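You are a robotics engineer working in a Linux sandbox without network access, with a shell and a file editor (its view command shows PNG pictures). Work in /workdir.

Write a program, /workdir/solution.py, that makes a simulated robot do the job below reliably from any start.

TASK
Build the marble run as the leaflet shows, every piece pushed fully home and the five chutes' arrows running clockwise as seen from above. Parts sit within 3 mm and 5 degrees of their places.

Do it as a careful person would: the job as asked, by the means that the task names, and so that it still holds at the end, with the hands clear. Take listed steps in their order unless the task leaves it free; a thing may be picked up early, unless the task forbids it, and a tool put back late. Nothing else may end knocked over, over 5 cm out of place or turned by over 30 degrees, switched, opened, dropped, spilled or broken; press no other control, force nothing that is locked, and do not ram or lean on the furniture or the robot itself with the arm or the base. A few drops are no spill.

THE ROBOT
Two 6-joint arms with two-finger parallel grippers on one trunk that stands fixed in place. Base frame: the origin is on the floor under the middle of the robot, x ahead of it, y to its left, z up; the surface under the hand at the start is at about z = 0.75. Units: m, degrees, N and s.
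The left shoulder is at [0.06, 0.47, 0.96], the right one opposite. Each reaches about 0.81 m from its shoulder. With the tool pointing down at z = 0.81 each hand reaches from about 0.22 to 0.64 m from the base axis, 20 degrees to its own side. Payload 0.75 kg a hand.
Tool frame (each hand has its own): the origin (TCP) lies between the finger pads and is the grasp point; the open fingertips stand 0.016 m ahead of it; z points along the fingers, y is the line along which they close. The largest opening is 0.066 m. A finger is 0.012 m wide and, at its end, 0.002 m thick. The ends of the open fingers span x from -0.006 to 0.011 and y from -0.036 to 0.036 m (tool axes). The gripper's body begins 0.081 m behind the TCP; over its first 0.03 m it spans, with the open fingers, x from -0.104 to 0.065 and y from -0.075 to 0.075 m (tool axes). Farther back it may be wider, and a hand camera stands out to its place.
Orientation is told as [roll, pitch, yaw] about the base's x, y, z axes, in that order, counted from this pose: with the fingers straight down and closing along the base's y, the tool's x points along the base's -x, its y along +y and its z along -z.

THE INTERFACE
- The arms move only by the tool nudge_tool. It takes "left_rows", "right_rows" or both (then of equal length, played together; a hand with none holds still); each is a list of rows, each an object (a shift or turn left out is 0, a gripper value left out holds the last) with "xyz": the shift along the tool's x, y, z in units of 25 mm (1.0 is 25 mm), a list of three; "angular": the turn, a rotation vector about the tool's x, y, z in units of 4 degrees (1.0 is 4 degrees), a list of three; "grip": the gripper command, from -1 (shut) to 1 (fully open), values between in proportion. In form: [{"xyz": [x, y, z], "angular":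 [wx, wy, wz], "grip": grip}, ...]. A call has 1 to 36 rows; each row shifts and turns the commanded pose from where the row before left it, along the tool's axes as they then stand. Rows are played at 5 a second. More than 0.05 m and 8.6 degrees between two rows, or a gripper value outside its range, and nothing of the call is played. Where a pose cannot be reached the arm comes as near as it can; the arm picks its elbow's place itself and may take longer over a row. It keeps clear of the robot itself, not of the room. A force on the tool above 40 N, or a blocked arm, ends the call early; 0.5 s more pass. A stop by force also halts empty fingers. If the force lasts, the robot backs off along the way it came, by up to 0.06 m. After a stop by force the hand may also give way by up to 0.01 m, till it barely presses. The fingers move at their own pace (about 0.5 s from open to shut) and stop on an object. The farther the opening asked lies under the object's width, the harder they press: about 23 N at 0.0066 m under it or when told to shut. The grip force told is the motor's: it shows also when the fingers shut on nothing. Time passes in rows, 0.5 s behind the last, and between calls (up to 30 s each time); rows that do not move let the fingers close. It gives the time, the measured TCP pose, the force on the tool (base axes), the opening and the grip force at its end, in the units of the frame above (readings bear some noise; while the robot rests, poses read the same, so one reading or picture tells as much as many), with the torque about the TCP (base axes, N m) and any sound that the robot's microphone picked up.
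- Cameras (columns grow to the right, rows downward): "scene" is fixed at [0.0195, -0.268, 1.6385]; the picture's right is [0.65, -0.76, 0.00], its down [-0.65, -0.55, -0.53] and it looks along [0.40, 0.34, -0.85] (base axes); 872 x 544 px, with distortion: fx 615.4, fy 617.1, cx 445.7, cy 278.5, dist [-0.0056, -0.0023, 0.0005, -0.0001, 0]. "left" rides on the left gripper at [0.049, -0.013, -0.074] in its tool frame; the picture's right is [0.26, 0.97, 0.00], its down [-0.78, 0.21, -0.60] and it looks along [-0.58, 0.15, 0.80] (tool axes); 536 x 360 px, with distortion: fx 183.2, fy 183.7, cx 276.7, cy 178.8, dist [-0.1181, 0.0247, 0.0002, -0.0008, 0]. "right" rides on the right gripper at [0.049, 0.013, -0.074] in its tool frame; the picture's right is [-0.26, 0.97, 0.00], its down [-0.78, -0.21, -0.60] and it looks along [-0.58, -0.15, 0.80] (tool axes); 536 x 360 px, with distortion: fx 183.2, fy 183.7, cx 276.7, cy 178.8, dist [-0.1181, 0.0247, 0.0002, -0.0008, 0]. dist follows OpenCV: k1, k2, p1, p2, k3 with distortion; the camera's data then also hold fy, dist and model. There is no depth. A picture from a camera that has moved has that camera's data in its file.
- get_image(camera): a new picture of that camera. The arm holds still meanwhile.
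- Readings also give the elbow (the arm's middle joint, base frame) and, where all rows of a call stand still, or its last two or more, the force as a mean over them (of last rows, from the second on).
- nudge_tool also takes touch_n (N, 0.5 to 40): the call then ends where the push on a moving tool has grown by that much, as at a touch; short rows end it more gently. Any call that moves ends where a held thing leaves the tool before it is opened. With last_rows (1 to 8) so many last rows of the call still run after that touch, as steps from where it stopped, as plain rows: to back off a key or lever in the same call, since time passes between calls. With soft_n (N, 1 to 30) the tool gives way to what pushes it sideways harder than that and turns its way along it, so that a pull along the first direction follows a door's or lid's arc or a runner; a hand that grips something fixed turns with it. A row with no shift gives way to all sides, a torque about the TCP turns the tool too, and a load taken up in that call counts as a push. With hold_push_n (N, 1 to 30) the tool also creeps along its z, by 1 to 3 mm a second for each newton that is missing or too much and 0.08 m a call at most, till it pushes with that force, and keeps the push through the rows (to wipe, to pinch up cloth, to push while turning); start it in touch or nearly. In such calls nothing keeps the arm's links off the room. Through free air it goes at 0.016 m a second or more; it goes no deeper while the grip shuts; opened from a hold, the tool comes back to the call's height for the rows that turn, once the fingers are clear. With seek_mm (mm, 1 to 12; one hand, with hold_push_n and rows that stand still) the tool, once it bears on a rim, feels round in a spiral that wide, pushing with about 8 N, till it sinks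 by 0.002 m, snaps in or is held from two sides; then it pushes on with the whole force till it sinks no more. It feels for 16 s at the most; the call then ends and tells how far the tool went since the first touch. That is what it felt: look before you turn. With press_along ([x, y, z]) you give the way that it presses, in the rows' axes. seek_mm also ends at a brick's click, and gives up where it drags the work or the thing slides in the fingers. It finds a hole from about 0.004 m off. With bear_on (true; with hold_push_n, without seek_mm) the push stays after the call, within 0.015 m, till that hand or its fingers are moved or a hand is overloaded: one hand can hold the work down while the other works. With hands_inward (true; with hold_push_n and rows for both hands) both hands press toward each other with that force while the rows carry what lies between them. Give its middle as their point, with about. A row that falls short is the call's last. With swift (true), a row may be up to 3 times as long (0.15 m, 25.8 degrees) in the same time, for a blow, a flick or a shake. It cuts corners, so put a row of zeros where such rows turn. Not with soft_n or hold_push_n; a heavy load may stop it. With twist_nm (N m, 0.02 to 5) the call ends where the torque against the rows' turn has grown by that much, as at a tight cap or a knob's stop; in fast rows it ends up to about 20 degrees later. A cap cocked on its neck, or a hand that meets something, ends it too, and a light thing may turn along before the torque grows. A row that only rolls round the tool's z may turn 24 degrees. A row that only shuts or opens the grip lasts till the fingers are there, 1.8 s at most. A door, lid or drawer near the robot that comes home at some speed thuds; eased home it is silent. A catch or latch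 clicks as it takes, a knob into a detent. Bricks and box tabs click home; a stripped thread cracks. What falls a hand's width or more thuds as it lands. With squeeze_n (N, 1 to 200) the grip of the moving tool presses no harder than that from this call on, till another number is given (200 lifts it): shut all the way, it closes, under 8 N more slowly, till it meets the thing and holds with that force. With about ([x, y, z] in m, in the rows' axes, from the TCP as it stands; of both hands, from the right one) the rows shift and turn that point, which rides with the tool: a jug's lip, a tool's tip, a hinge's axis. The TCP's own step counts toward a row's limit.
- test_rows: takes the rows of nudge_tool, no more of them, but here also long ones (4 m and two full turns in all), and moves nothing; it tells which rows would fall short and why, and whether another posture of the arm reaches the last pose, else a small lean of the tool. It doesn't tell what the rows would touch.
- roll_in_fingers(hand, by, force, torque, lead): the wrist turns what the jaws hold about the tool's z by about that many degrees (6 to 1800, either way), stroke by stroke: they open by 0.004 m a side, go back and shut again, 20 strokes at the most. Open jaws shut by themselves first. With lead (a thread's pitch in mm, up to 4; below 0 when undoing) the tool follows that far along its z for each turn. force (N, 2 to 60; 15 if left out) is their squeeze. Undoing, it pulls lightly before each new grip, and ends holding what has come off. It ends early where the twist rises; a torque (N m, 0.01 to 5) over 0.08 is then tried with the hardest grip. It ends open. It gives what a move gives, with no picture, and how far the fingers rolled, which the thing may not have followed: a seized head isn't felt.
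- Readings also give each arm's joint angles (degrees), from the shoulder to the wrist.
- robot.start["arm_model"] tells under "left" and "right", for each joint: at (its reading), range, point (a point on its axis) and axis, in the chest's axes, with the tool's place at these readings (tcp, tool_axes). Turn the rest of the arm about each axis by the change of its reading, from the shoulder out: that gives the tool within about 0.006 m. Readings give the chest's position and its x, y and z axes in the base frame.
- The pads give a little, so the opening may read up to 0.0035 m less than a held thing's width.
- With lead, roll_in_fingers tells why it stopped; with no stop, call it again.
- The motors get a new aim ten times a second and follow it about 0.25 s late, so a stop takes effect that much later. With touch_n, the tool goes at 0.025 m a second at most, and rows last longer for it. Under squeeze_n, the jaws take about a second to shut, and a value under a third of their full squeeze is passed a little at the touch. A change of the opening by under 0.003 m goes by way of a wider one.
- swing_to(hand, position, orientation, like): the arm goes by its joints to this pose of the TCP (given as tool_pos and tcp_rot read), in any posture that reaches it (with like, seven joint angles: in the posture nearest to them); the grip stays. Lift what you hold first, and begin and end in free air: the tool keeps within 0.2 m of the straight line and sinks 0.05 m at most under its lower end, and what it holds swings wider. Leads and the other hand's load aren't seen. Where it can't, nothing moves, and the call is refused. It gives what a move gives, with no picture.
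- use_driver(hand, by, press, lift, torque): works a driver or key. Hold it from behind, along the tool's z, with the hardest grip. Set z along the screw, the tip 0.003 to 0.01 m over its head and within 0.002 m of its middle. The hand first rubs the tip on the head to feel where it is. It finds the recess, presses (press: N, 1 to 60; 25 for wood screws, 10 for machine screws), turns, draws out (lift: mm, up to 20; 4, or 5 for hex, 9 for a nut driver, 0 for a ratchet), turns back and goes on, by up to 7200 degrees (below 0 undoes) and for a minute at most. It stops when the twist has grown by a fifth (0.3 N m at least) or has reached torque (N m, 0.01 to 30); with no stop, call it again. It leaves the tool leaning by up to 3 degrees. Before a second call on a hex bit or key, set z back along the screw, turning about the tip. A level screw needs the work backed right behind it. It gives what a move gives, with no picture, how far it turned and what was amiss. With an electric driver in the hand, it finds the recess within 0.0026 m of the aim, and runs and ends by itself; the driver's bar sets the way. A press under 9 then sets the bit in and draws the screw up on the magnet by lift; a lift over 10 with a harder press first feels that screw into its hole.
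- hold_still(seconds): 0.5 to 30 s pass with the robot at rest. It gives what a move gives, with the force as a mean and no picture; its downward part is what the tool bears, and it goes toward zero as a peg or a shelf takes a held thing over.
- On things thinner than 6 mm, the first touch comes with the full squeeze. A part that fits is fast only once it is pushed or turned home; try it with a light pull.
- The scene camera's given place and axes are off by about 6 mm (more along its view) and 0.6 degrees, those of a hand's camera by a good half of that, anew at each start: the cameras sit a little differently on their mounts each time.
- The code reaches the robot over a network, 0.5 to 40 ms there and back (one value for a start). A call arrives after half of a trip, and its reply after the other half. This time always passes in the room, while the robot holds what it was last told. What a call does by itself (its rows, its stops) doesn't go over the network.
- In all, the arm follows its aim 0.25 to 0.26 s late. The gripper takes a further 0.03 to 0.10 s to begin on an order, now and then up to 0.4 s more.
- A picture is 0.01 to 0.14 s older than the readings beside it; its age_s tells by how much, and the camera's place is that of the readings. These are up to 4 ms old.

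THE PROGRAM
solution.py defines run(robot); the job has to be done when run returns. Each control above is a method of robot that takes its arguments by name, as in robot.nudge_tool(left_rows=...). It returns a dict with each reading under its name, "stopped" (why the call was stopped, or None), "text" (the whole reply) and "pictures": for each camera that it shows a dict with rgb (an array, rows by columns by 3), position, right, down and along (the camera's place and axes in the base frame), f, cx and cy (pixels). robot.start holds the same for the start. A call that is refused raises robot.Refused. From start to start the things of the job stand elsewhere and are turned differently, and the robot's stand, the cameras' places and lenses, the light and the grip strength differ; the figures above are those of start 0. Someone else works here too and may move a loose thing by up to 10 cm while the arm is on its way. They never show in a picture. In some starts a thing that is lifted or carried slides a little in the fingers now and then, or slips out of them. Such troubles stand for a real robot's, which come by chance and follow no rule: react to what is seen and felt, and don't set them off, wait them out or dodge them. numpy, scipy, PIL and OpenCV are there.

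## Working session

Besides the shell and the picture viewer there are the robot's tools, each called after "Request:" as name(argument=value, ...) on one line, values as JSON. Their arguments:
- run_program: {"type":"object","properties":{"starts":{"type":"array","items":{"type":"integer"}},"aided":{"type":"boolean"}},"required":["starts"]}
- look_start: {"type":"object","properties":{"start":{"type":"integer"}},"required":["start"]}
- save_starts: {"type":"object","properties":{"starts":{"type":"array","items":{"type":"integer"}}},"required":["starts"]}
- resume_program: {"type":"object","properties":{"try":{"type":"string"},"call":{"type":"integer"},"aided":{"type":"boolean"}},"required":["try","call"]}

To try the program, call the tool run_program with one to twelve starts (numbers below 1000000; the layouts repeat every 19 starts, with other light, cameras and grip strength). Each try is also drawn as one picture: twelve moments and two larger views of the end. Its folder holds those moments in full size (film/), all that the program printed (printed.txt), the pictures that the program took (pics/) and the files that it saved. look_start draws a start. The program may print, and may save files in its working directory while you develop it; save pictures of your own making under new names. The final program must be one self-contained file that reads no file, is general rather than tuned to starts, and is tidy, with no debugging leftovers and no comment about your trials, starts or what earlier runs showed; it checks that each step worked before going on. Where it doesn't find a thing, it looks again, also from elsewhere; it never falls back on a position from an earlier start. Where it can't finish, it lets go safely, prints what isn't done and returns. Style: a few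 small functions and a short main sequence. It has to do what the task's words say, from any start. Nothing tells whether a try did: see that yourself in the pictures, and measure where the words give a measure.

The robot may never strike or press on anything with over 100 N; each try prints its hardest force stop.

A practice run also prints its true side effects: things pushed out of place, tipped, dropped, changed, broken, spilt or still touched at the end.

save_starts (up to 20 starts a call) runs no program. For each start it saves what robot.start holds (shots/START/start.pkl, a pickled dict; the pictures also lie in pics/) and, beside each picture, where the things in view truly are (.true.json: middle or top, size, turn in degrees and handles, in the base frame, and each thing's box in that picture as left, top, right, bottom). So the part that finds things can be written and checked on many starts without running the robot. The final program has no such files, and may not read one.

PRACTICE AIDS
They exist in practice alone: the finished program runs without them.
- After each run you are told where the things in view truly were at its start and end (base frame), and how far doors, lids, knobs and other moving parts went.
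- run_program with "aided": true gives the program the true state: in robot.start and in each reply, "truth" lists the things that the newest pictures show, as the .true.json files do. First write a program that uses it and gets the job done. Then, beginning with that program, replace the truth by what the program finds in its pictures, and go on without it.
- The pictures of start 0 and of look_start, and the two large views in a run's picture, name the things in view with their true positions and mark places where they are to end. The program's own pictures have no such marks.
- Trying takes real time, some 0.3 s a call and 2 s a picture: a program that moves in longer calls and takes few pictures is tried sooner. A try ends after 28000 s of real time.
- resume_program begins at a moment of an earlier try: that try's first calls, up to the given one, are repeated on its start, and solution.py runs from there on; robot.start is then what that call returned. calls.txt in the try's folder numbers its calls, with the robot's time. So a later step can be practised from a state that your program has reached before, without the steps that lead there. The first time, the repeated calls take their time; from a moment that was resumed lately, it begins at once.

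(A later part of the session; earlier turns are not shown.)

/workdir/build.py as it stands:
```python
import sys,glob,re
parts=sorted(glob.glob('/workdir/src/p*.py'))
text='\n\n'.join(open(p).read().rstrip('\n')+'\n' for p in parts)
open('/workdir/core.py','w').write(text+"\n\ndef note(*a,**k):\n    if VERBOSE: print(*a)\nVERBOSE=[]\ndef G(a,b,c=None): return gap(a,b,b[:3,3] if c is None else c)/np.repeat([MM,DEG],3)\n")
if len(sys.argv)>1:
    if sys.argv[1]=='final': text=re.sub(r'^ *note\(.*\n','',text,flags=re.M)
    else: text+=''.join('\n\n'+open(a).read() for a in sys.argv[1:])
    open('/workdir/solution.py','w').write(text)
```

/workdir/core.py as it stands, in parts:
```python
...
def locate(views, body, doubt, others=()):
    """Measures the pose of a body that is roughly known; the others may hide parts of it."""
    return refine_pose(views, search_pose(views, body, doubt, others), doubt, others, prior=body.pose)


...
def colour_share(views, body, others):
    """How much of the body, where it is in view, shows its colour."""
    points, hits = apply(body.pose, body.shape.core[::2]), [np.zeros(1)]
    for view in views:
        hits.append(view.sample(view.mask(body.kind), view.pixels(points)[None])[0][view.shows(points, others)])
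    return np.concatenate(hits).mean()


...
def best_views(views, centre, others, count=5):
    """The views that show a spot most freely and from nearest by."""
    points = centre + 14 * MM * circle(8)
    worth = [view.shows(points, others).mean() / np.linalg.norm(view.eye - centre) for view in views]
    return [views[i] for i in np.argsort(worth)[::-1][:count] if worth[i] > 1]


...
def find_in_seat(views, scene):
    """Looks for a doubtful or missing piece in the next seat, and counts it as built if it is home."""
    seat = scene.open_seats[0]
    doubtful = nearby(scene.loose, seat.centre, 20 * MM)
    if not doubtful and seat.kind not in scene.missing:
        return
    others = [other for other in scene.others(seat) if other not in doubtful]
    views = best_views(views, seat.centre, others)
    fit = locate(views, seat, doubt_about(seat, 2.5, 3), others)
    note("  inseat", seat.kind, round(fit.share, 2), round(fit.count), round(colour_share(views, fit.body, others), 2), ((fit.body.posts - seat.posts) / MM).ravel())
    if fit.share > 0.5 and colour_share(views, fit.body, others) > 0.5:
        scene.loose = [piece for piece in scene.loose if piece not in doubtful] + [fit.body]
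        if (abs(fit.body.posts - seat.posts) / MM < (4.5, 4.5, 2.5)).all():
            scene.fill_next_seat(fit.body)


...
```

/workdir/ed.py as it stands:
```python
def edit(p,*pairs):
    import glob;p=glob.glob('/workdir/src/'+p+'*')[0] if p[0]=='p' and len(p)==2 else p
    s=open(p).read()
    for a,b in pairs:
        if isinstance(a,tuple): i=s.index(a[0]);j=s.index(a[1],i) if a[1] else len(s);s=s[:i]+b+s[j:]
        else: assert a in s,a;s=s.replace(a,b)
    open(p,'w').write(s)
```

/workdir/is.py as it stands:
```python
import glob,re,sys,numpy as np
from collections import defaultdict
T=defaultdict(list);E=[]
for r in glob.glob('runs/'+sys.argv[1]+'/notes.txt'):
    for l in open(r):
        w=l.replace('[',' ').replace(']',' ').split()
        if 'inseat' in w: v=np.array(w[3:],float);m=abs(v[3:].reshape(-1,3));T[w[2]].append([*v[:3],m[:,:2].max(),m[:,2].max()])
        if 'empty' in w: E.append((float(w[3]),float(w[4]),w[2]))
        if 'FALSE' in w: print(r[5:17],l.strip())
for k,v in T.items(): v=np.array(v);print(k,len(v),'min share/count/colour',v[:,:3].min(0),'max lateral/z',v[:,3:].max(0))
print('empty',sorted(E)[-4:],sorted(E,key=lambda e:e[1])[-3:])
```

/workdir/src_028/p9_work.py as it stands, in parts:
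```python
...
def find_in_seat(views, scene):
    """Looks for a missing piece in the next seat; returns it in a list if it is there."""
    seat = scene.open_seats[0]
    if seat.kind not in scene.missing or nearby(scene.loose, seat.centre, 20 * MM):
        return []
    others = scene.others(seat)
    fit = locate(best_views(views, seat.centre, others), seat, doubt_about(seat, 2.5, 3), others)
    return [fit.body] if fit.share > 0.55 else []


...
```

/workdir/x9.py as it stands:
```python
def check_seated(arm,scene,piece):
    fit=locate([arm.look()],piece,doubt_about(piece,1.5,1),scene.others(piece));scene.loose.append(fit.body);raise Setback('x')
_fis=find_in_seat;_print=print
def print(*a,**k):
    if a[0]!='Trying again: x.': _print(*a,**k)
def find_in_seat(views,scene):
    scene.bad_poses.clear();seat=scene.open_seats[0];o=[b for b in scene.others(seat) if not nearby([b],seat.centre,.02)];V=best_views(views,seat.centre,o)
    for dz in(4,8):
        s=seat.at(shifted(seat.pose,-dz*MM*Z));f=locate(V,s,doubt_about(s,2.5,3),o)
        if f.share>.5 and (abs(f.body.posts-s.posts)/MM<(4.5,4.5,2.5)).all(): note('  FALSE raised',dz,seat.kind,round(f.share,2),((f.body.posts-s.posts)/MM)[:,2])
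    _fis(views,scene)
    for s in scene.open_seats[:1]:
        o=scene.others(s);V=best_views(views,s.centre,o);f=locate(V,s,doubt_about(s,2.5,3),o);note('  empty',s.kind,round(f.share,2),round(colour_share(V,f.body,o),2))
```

Request:
run_program(starts=[410,334,400,403], aided=true)

```text
start 410: the program ran to its end; ended at 1510 s after 928 calls; force stops 0; side effects: none; picture: runs/029_start410/film.png
truly, at the start (base frame, m): finish dish middle [0.284, 0.011, 0.776], turned 65.0 degrees; blue chute middle [0.53, 0.285, 0.778], turned -88.0 degrees; red chute middle [0.325, -0.155, 0.778], turned 93.0 degrees; yellow chute middle [0.4, 0.285, 0.778], turned 88.0 degrees; purple chute middle [0.471, 0.241, 0.778], turned 92.0 degrees; orange chute middle [0.256, 0.251, 0.772], turned -95.0 degrees; column tube middle [0.53, -0.1, 0.778], turned -90.0 degrees; column tube middle [0.522, -0.176, 0.778], turned -121.0 degrees; column tube middle [0.53, -0.226, 0.778], turned -90.0 degrees; column tube middle [0.464, -0.1, 0.778], turned -90.0 degrees; column tube middle [0.264, -0.228, 0.774], turned 177.0 degrees; column tube middle [0.475, -0.253, 0.778], turned -7.0 degrees; column tube middle [0.398, -0.1, 0.778], turned -90.0 degrees; column tube middle [0.398, -0.163, 0.778], turned -90.0 degrees; column tube middle [0.559, 0.151, 0.778], turned 56.0 degrees; column tube middle [0.342, 0.366, 0.777], turned 67.0 degrees
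truly, at the end (base frame, m): finish dish middle [0.449, 0.051, 0.786], turned -44.0 degrees; blue chute middle [0.42, 0.03, 0.822], turned 90.0 degrees; red chute middle [0.47, -0.02, 0.857], turned -180.0 degrees; yellow chute middle [0.52, 0.03, 0.893], turned -90.0 degrees; purple chute middle [0.47, 0.08, 0.929], turned 0.0 degrees; orange chute middle [0.42, 0.031, 0.965], turned 91.0 degrees; column tube middle [0.42, -0.019, 0.929], turned -166.0 degrees; column tube middle [0.52, -0.02, 0.822], turned 171.0 degrees; column tube middle [0.421, -0.02, 0.786], turned -147.0 degrees; column tube middle [0.42, -0.02, 0.893], turned 167.0 degrees; column tube middle [0.521, -0.019, 0.786], turned 61.0 degrees; column tube middle [0.42, 0.08, 0.857], turned -95.0 degrees; column tube middle [0.52, 0.081, 0.857], turned -120.0 degrees; column tube middle [0.42, 0.081, 0.893], turned -64.0 degrees; column tube middle [0.52, 0.081, 0.822], turned 65.0 degrees; column tube middle [0.521, 0.081, 0.786], turned -64.0 degrees
Trying again: the tube piece isn't where it was.
Trying again: the spire piece isn't where it was.
The marble run is built.
calls 928 cpu 72

start 334: the program ran to its end; ended at 1648 s after 1033 calls; force stops 0; side effects: none; picture: runs/029_start334/film.png
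truly, at the start (base frame, m): finish dish middle [0.284, 0.011, 0.776], turned 65.0 degrees; blue chute middle [0.53, 0.285, 0.778], turned -88.0 degrees; red chute middle [0.325, -0.155, 0.778], turned 93.0 degrees; yellow chute middle [0.4, 0.285, 0.778], turned 88.0 degrees; purple chute middle [0.471, 0.241, 0.778], turned 92.0 degrees; orange chute middle [0.256, 0.251, 0.772], turned -95.0 degrees; column tube middle [0.53, -0.1, 0.778], turned -90.0 degrees; column tube middle [0.522, -0.176, 0.778], turned -121.0 degrees; column tube middle [0.53, -0.226, 0.778], turned -90.0 degrees; column tube middle [0.464, -0.1, 0.778], turned -90.0 degrees; column tube middle [0.264, -0.228, 0.774], turned 177.0 degrees; column tube middle [0.475, -0.253, 0.778], turned -7.0 degrees; column tube middle [0.398, -0.1, 0.778], turned -90.0 degrees; column tube middle [0.398, -0.163, 0.778], turned -90.0 degrees; column tube middle [0.559, 0.151, 0.778], turned 56.0 degrees; column tube middle [0.342, 0.366, 0.777], turned 67.0 degrees
truly, at the end (base frame, m): finish dish middle [0.446, 0.05, 0.786], turned -46.0 degrees; blue chute middle [0.417, 0.03, 0.822], turned 90.0 degrees; red chute middle [0.466, -0.021, 0.857], turned 180.0 degrees; yellow chute middle [0.516, 0.029, 0.893], turned -91.0 degrees; purple chute middle [0.467, 0.079, 0.929], turned 0.0 degrees; orange chute middle [0.417, 0.03, 0.965], turned 90.0 degrees; column tube middle [0.417, -0.02, 0.929], turned -178.0 degrees; column tube middle [0.516, -0.021, 0.822], turned -176.0 degrees; column tube middle [0.417, 0.08, 0.857], turned -141.0 degrees; column tube middle [0.417, 0.079, 0.893], turned 12.0 degrees; column tube middle [0.516, -0.022, 0.786], turned 61.0 degrees; column tube middle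 [0.416, -0.021, 0.786], turned 178.0 degrees; column tube middle [0.517, 0.079, 0.857], turned -117.0 degrees; column tube middle [0.416, -0.02, 0.893], turned -10.0 degrees; column tube middle [0.517, 0.079, 0.822], turned 51.0 degrees; column tube middle [0.517, 0.079, 0.786], turned -75.0 degrees
Trying again: the red piece has shifted in the fingers.
The marble run is built.
calls 1033 cpu 76

start 400: the program ran to its end; ended at 579 s after 385 calls; force stops 0; side effects: none; picture: runs/029_start400/film.png
truly, at the start (base frame, m): finish dish middle [0.412, -0.071, 0.778], turned 4.0 degrees; blue chute middle [0.63, 0.235, 0.778], turned -88.0 degrees; red chute middle [0.425, -0.205, 0.778], turned 93.0 degrees; yellow chute middle [0.425, 0.189, 0.778], turned -175.0 degrees; purple chute middle [0.532, 0.327, 0.775], turned -140.0 degrees; orange chute middle [0.415, 0.321, 0.775], turned 108.0 degrees; column tube middle [0.63, -0.15, 0.778], turned -90.0 degrees; column tube middle [0.63, -0.213, 0.778], turned -90.0 degrees; column tube middle [0.587, -0.298, 0.778], turned -62.0 degrees; column tube middle [0.56, -0.162, 0.778], turned 22.0 degrees; column tube middle [0.397, 0.02, 0.778], turned 72.0 degrees; column tube middle [0.516, -0.215, 0.778], turned 2.0 degrees; column tube middle [0.457, 0.018, 0.778], turned 94.0 degrees; column tube middle [0.328, -0.175, 0.765], turned -102.0 degrees; column tube middle [0.59, 0.091, 0.778], turned -114.0 degrees; column tube middle [0.323, 0.066, 0.765], turned 101.0 degrees
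truly, at the end (base frame, m): finish dish middle [0.412, -0.071, 0.778], turned 4.0 degrees; blue chute middle [0.63, 0.235, 0.778], turned -88.0 degrees; red chute middle [0.425, -0.205, 0.778], turned 93.0 degrees; yellow chute middle [0.425, 0.189, 0.778], turned -175.0 degrees; purple chute middle [0.532, 0.327, 0.775], turned -140.0 degrees; orange chute middle [0.415, 0.321, 0.775], turned 108.0 degrees; column tube middle [0.63, -0.15, 0.778], turned -90.0 degrees; column tube middle [0.63, -0.213, 0.778], turned -90.0 degrees; column tube middle [0.613, -0.073, 0.786], turned -88.0 degrees; column tube middle [0.56, -0.162, 0.778], turned 22.0 degrees; column tube middle [0.616, 0.026, 0.786], turned 52.0 degrees; column tube middle [0.516, -0.215, 0.778], turned 2.0 degrees; column tube middle [0.457, 0.018, 0.778], turned 94.0 degrees; column tube middle [0.328, -0.175, 0.765], turned -102.0 degrees; column tube middle [0.59, 0.091, 0.778], turned -114.0 degrees; column tube middle [0.323, 0.066, 0.765], turned 101.0 degrees
Not finished: too many tries without headway. Not in place: tube, dish, tube, tube, tube, blue, tube, red, tube, yellow, tube, tube, purple, tube, orange, spire, funnel.
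calls 385 cpu 32

start 403: the program ran to its end; ended at 497 s after 321 calls; force stops 0; side effects: none; picture: runs/029_start403/film.png
truly, at the start (base frame, m): finish dish middle [0.3, -0.047, 0.776], turned 20.0 degrees; blue chute middle [0.53, 0.185, 0.778], turned -88.0 degrees; red chute middle [0.318, -0.359, 0.777], turned 178.0 degrees; yellow chute middle [0.4, 0.185, 0.778], turned 88.0 degrees; purple chute middle [0.465, 0.19, 0.778], turned -92.0 degrees; orange chute middle [0.33, 0.185, 0.778], turned -87.0 degrees; column tube middle [0.53, -0.2, 0.778], turned -90.0 degrees; column tube middle [0.53, -0.263, 0.778], turned -90.0 degrees; column tube middle [0.496, -0.369, 0.778], turned 43.0 degrees; column tube middle [0.369, -0.205, 0.778], turned -96.0 degrees; column tube middle [0.464, -0.263, 0.778], turned -90.0 degrees; column tube middle [0.255, -0.249, 0.772], turned 177.0 degrees; column tube middle [0.421, -0.317, 0.778], turned 119.0 degrees; column tube middle [0.398, -0.263, 0.778], turned -90.0 degrees; column tube middle [0.618, 0.053, 0.766], turned -94.0 degrees; column tube middle [0.331, -0.131, 0.778], turned -62.0 degrees
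truly, at the end (base frame, m): finish dish middle [0.3, -0.047, 0.776], turned 20.0 degrees; blue chute middle [0.53, 0.185, 0.778], turned -88.0 degrees; red chute middle [0.318, -0.359, 0.777], turned 178.0 degrees; yellow chute middle [0.4, 0.185, 0.778], turned 88.0 degrees; purple chute middle [0.465, 0.19, 0.778], turned -92.0 degrees; orange chute middle [0.33, 0.185, 0.778], turned -87.0 degrees; column tube middle [0.53, -0.2, 0.778], turned -90.0 degrees; column tube middle [0.53, -0.263, 0.778], turned -90.0 degrees; column tube middle [0.516, -0.026, 0.786], turned 57.0 degrees; column tube middle [0.369, -0.205, 0.778], turned -96.0 degrees; column tube middle [0.464, -0.263, 0.778], turned -90.0 degrees; column tube middle [0.255, -0.249, 0.772], turned 177.0 degrees; column tube middle [0.421, -0.317, 0.778], turned 119.0 degrees; column tube middle [0.398, -0.263, 0.778], turned -90.0 degrees; column tube middle [0.33, 0.066, 0.772], turned -100.0 degrees; column tube middle [0.331, -0.131, 0.778], turned -62.0 degrees
Not finished: too many tries without headway. Not in place: tube, tube, dish, tube, tube, tube, blue, tube, red, tube, yellow, tube, tube, purple, tube, orange, spire, funnel.
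calls 321 cpu 26
```

```bash
cd /workdir && cp final_028.py solution.py; python is.py '029*'
```

```text
tube 41 min share/count/colour [ 0.33 82.    0.18] max lateral/z [2.8 0.8]
dish 2 min share/count/colour [  0.75 616.     0.72] max lateral/z [0.5 0.4]
blue 2 min share/count/colour [  0.78 678.     0.86] max lateral/z [0.7 0.4]
red 2 min share/count/colour [  0.78 752.     0.92] max lateral/z [0.9 0.8]
yellow 2 min share/count/colour [  0.76 516.     0.97] max lateral/z [1.7 0.9]
purple 2 min share/count/colour [7.1e-01 7.3e+02 8.5e-01] max lateral/z [0.8 0.6]
orange 2 min share/count/colour [  0.71 408.     0.85] max lateral/z [1.8 0.5]
spire 4 min share/count/colour [ 0.23 31.    0.15] max lateral/z [1.3 3.1]
funnel 2 min share/count/colour [ 0.81 23.    0.94] max lateral/z [0.6 0.4]
empty [(0.3, 0.03, 'tube'), (0.31, 0.0, 'purple'), (0.33, 0.34, 'tube'), (0.34, 0.01, 'tube')] [(0.23, 0.59, 'tube'), (0.28, 0.7, 'tube'), (0.28, 0.76, 'tube')]
```

```bash
cd /workdir && for s in 400 403; do echo == $s; grep -E "inseat|SETBACK|forget" runs/029_start$s/notes.txt | grep -v "SETBACK x"| tr -s ' ' | cut -c1-70 | head -9; done; echo; grep -hE "inseat (spire|tube)" runs/029_start{410,334}/notes.txt | awk '{printf "%s %s/%s/%s; ",substr($3,1,1),$4,$5,$6}'; echo; awk '/plan red.*SEAT/{f=1} f&&/load|SETBACK/{print} /check|inseat/{if(f)exit}' runs/029_start334/notes.txt | tr -s ' ' | head -4; grep -h "^[0-9]* calibrated" -A1 runs/029_start403/notes.txt | tail -1 | cut -c1-100
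```

```text
== 400
86 inseat tube 0.82 241 0.79 [ 0.3 -0.1 0.2]
125 inseat tube 0.8 260 0.42 [-0.2 -0.2 -0.1]
167 inseat tube 0.82 283 0.41 [-0.3 -0.5 -0.2]
206 inseat tube 0.89 268 0.39 [-0.1 -0. -0.1]
248 inseat tube 0.81 252 0.44 [-0.1 0.5 0.1]
287 inseat tube 0.81 260 0.39 [-0.3 -0.2 -0.4]
327 inseat tube 0.86 270 0.38 [-0.1 -0.4 -0.2]
366 inseat tube 0.86 231 0.42 [-0.2 -0.8 0.2]
384 SETBACK too many tries without headway
== 403
102 inseat tube 0.85 180 0.27 [ 0.3 -0. 0.4]
142 inseat tube 0.83 181 0.25 [0.2 0.1 0.7]
181 inseat tube 0.83 211 0.33 [0.5 0.4 0.4]
220 inseat tube 0.82 194 0.37 [0.9 0.3 0.1]
260 inseat tube 0.85 183 0.25 [ 0.4 -0. 0.6]
302 inseat tube 0.86 200 0.28 [ 0.4 -0.6 0.3]
320 SETBACK too many tries without headway

t 0.83/227/0.88; t 0.86/246/0.51; t 0.94/285/0.51; t 0.62/237/0.94; t 0.33/235/0.34; t 0.74/275/0.58; t 0.62/247/0.91; t 0.85/236/0.52; t 0.73/89/0.19; t 0.68/361/0.84; t 0.84/331/0.62; t 0.71/344/0.63; s 0.23/47/0.15; s 0.4/55/0.42; s 0.84/186/0.74; t 0.78/236/0.83; t 0.85/248/0.49; t 0.87/280/0.45; t 0.94/250/0.52; t 0.93/302/0.46; t 0.97/306/0.43; t 0.93/292/0.55; t 0.63/254/0.89; t 0.71/269/0.67; t 0.52/219/0.92; t 0.89/247/0.54; t 0.71/82/0.18; t 0.59/335/0.68; t 0.83/336/0.7; t 0.71/350/0.66; s 0.89/31/0.54; 
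543 load [(0.26, 116), (0.74, 119)] [11.2 0.2 21.9 0.6 17.7 2.4]
543 SETBACK the red piece has shifted in the fingers
545 load [(0.74, 121), (0.73, 121)] [ 0.5 -0.2 -0.1 -0. -0.2 -0.1]
578 load [(0.71, 145), (0.73, 146)] [-0.4 -0.1 1.4 -0.2 -0.6 0.3]
50 plan tube left cost 21.0 pick 5.9 hold 2 tilt 120 az 255 from [613.  43. 767.] up -0.0 to [325.  
```

```bash
cd /workdir && python - <<'EOF'
from ed import edit
edit('p9',("    views = best_views(views, seat.centre, others)\n    fit = locate(views, seat,","    fit = locate(best_views(views, seat.centre, others), seat,"),
("round(colour_share(views, fit.body, others), 2), ((fit","0, ((fit"),
("    if fit.share > 0.5 and colour_share(views, fit.body, others) > 0.5:","    if fit.share > (0.45 if doubtful else 0.6) and fit.count > 20:"))
EOF
python build.py xdev.py x9.py
```

```text
(no output)
```

Request:
run_program(starts=[400,403], aided=true)

```text
start 400: the program ran to its end; ended at 1323 s after 821 calls; force stops 0; side effects: none; picture: runs/030_start400/film.png
truly, at the start (base frame, m): finish dish middle [0.412, -0.071, 0.778], turned 4.0 degrees; blue chute middle [0.63, 0.235, 0.778], turned -88.0 degrees; red chute middle [0.425, -0.205, 0.778], turned 93.0 degrees; yellow chute middle [0.425, 0.189, 0.778], turned -175.0 degrees; purple chute middle [0.532, 0.327, 0.775], turned -140.0 degrees; orange chute middle [0.415, 0.321, 0.775], turned 108.0 degrees; column tube middle [0.63, -0.15, 0.778], turned -90.0 degrees; column tube middle [0.63, -0.213, 0.778], turned -90.0 degrees; column tube middle [0.587, -0.298, 0.778], turned -62.0 degrees; column tube middle [0.56, -0.162, 0.778], turned 22.0 degrees; column tube middle [0.397, 0.02, 0.778], turned 72.0 degrees;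 column tube middle [0.516, -0.215, 0.778], turned 2.0 degrees; column tube middle [0.457, 0.018, 0.778], turned 94.0 degrees; column tube middle [0.328, -0.175, 0.765], turned -102.0 degrees; column tube middle [0.59, 0.091, 0.778], turned -114.0 degrees; column tube middle [0.323, 0.066, 0.765], turned 101.0 degrees
truly, at the end (base frame, m): finish dish middle [0.547, 0.003, 0.786], turned -46.0 degrees; blue chute middle [0.517, -0.018, 0.822], turned 90.0 degrees; red chute middle [0.566, -0.068, 0.857], turned 180.0 degrees; yellow chute middle [0.617, -0.018, 0.893], turned -90.0 degrees; purple chute middle [0.566, 0.032, 0.929], turned 0.0 degrees; orange chute middle [0.516, -0.018, 0.965], turned 90.0 degrees; column tube middle [0.517, 0.032, 0.893], turned -86.0 degrees; column tube middle [0.517, 0.032, 0.857], turned -95.0 degrees; column tube middle [0.617, -0.069, 0.786], turned -77.0 degrees; column tube middle [0.517, -0.068, 0.786], turned 4.0 degrees; column tube middle [0.617, 0.032, 0.786], turned 45.0 degrees; column tube middle [0.616, -0.069, 0.822], turned -58.0 degrees; column tube middle [0.617, 0.032, 0.822], turned 54.0 degrees; column tube middle [0.516, -0.069, 0.893], turned 165.0 degrees; column tube middle [0.617, 0.032, 0.857], turned -97.0 degrees; column tube middle [0.516, -0.068, 0.929], turned -86.0 degrees
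The marble run is built.
calls 821 cpu 62

start 403: the program ran to its end; ended at 1336 s after 807 calls; force stops 0; side effects: none; picture: runs/030_start403/film.png
truly, at the start (base frame, m): finish dish middle [0.3, -0.047, 0.776], turned 20.0 degrees; blue chute middle [0.53, 0.185, 0.778], turned -88.0 degrees; red chute middle [0.318, -0.359, 0.777], turned 178.0 degrees; yellow chute middle [0.4, 0.185, 0.778], turned 88.0 degrees; purple chute middle [0.465, 0.19, 0.778], turned -92.0 degrees; orange chute middle [0.33, 0.185, 0.778], turned -87.0 degrees; column tube middle [0.53, -0.2, 0.778], turned -90.0 degrees; column tube middle [0.53, -0.263, 0.778], turned -90.0 degrees; column tube middle [0.496, -0.369, 0.778], turned 43.0 degrees; column tube middle [0.369, -0.205, 0.778], turned -96.0 degrees; column tube middle [0.464, -0.263, 0.778], turned -90.0 degrees; column tube middle [0.255, -0.249, 0.772], turned 177.0 degrees; column tube middle [0.421, -0.317, 0.778], turned 119.0 degrees; column tube middle [0.398, -0.263, 0.778], turned -90.0 degrees; column tube middle [0.618, 0.053, 0.766], turned -94.0 degrees; column tube middle [0.331, -0.131, 0.778], turned -62.0 degrees
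truly, at the end (base frame, m): finish dish middle [0.448, -0.049, 0.786], turned -45.0 degrees; blue chute middle [0.418, -0.07, 0.822], turned 90.0 degrees; red chute middle [0.467, -0.12, 0.857], turned 179.0 degrees; yellow chute middle [0.518, -0.071, 0.893], turned -91.0 degrees; purple chute middle [0.468, -0.02, 0.929], turned -1.0 degrees; orange chute middle [0.418, -0.069, 0.965], turned 89.0 degrees; column tube middle [0.417, -0.119, 0.893], turned -168.0 degrees; column tube middle [0.518, -0.021, 0.857], turned -134.0 degrees; column tube middle [0.519, -0.02, 0.786], turned 22.0 degrees; column tube middle [0.519, -0.021, 0.822], turned 169.0 degrees; column tube middle [0.418, -0.12, 0.786], turned 153.0 degrees; column tube middle [0.418, -0.02, 0.857], turned 61.0 degrees; column tube middle [0.518, -0.12, 0.786], turned 39.0 degrees; column tube middle [0.418, -0.019, 0.893], turned -165.0 degrees; column tube middle [0.417, -0.119, 0.929], turned -46.0 degrees; column tube middle [0.518, -0.121, 0.822], turned -152.0 degrees
The marble run is built.
calls 807 cpu 59
```

```bash
cd /workdir && python is.py '030*'; python build.py final; awk 'length>120' solution.py; python lint.py; grep -n "note\|G(\|open(\|truth" solution.py; python -c "import solution"; cp solution.py final_031.py; cp -r src src_031
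```

```text
030_start400 785   FALSE raised 4 spire 0.81 [2.4]
tube 20 min share/count/colour [ 0.53 89.    0.  ] max lateral/z [2.  1.1]
dish 2 min share/count/colour [  0.79 643.     0.  ] max lateral/z [0.6 0.2]
blue 2 min share/count/colour [  0.81 650.     0.  ] max lateral/z [0.5 0.4]
red 2 min share/count/colour [6.60e-01 7.33e+02 0.00e+00] max lateral/z [1.1 0.6]
yellow 2 min share/count/colour [  0.81 554.     0.  ] max lateral/z [1.7 0.8]
purple 2 min share/count/colour [  0.8 631.    0. ] max lateral/z [0.9 0.6]
orange 2 min share/count/colour [  0.8 466.    0. ] max lateral/z [1.5 0.4]
spire 2 min share/count/colour [ 0.8 58.   0. ] max lateral/z [1.7 1.5]
funnel 2 min share/count/colour [  0.85 105.     0.  ] max lateral/z [1.5 0.5]
empty [(0.31, 0.02, 'spire'), (0.32, 0.4, 'tube'), (0.33, 0.49, 'tube'), (0.33, 0.55, 'tube')] [(0.18, 0.51, 'tube'), (0.33, 0.55, 'tube'), (0.28, 0.68, 'tube')]
unused def run
1649 lines 171 functions
```

```bash
cd /workdir && cmp solution.py final_031.py && echo same && wc solution.py && python lint.py | tail -5
```

```text
same
 1648  9498 76440 solution.py
unused def run
1649 lines 171 functions
```

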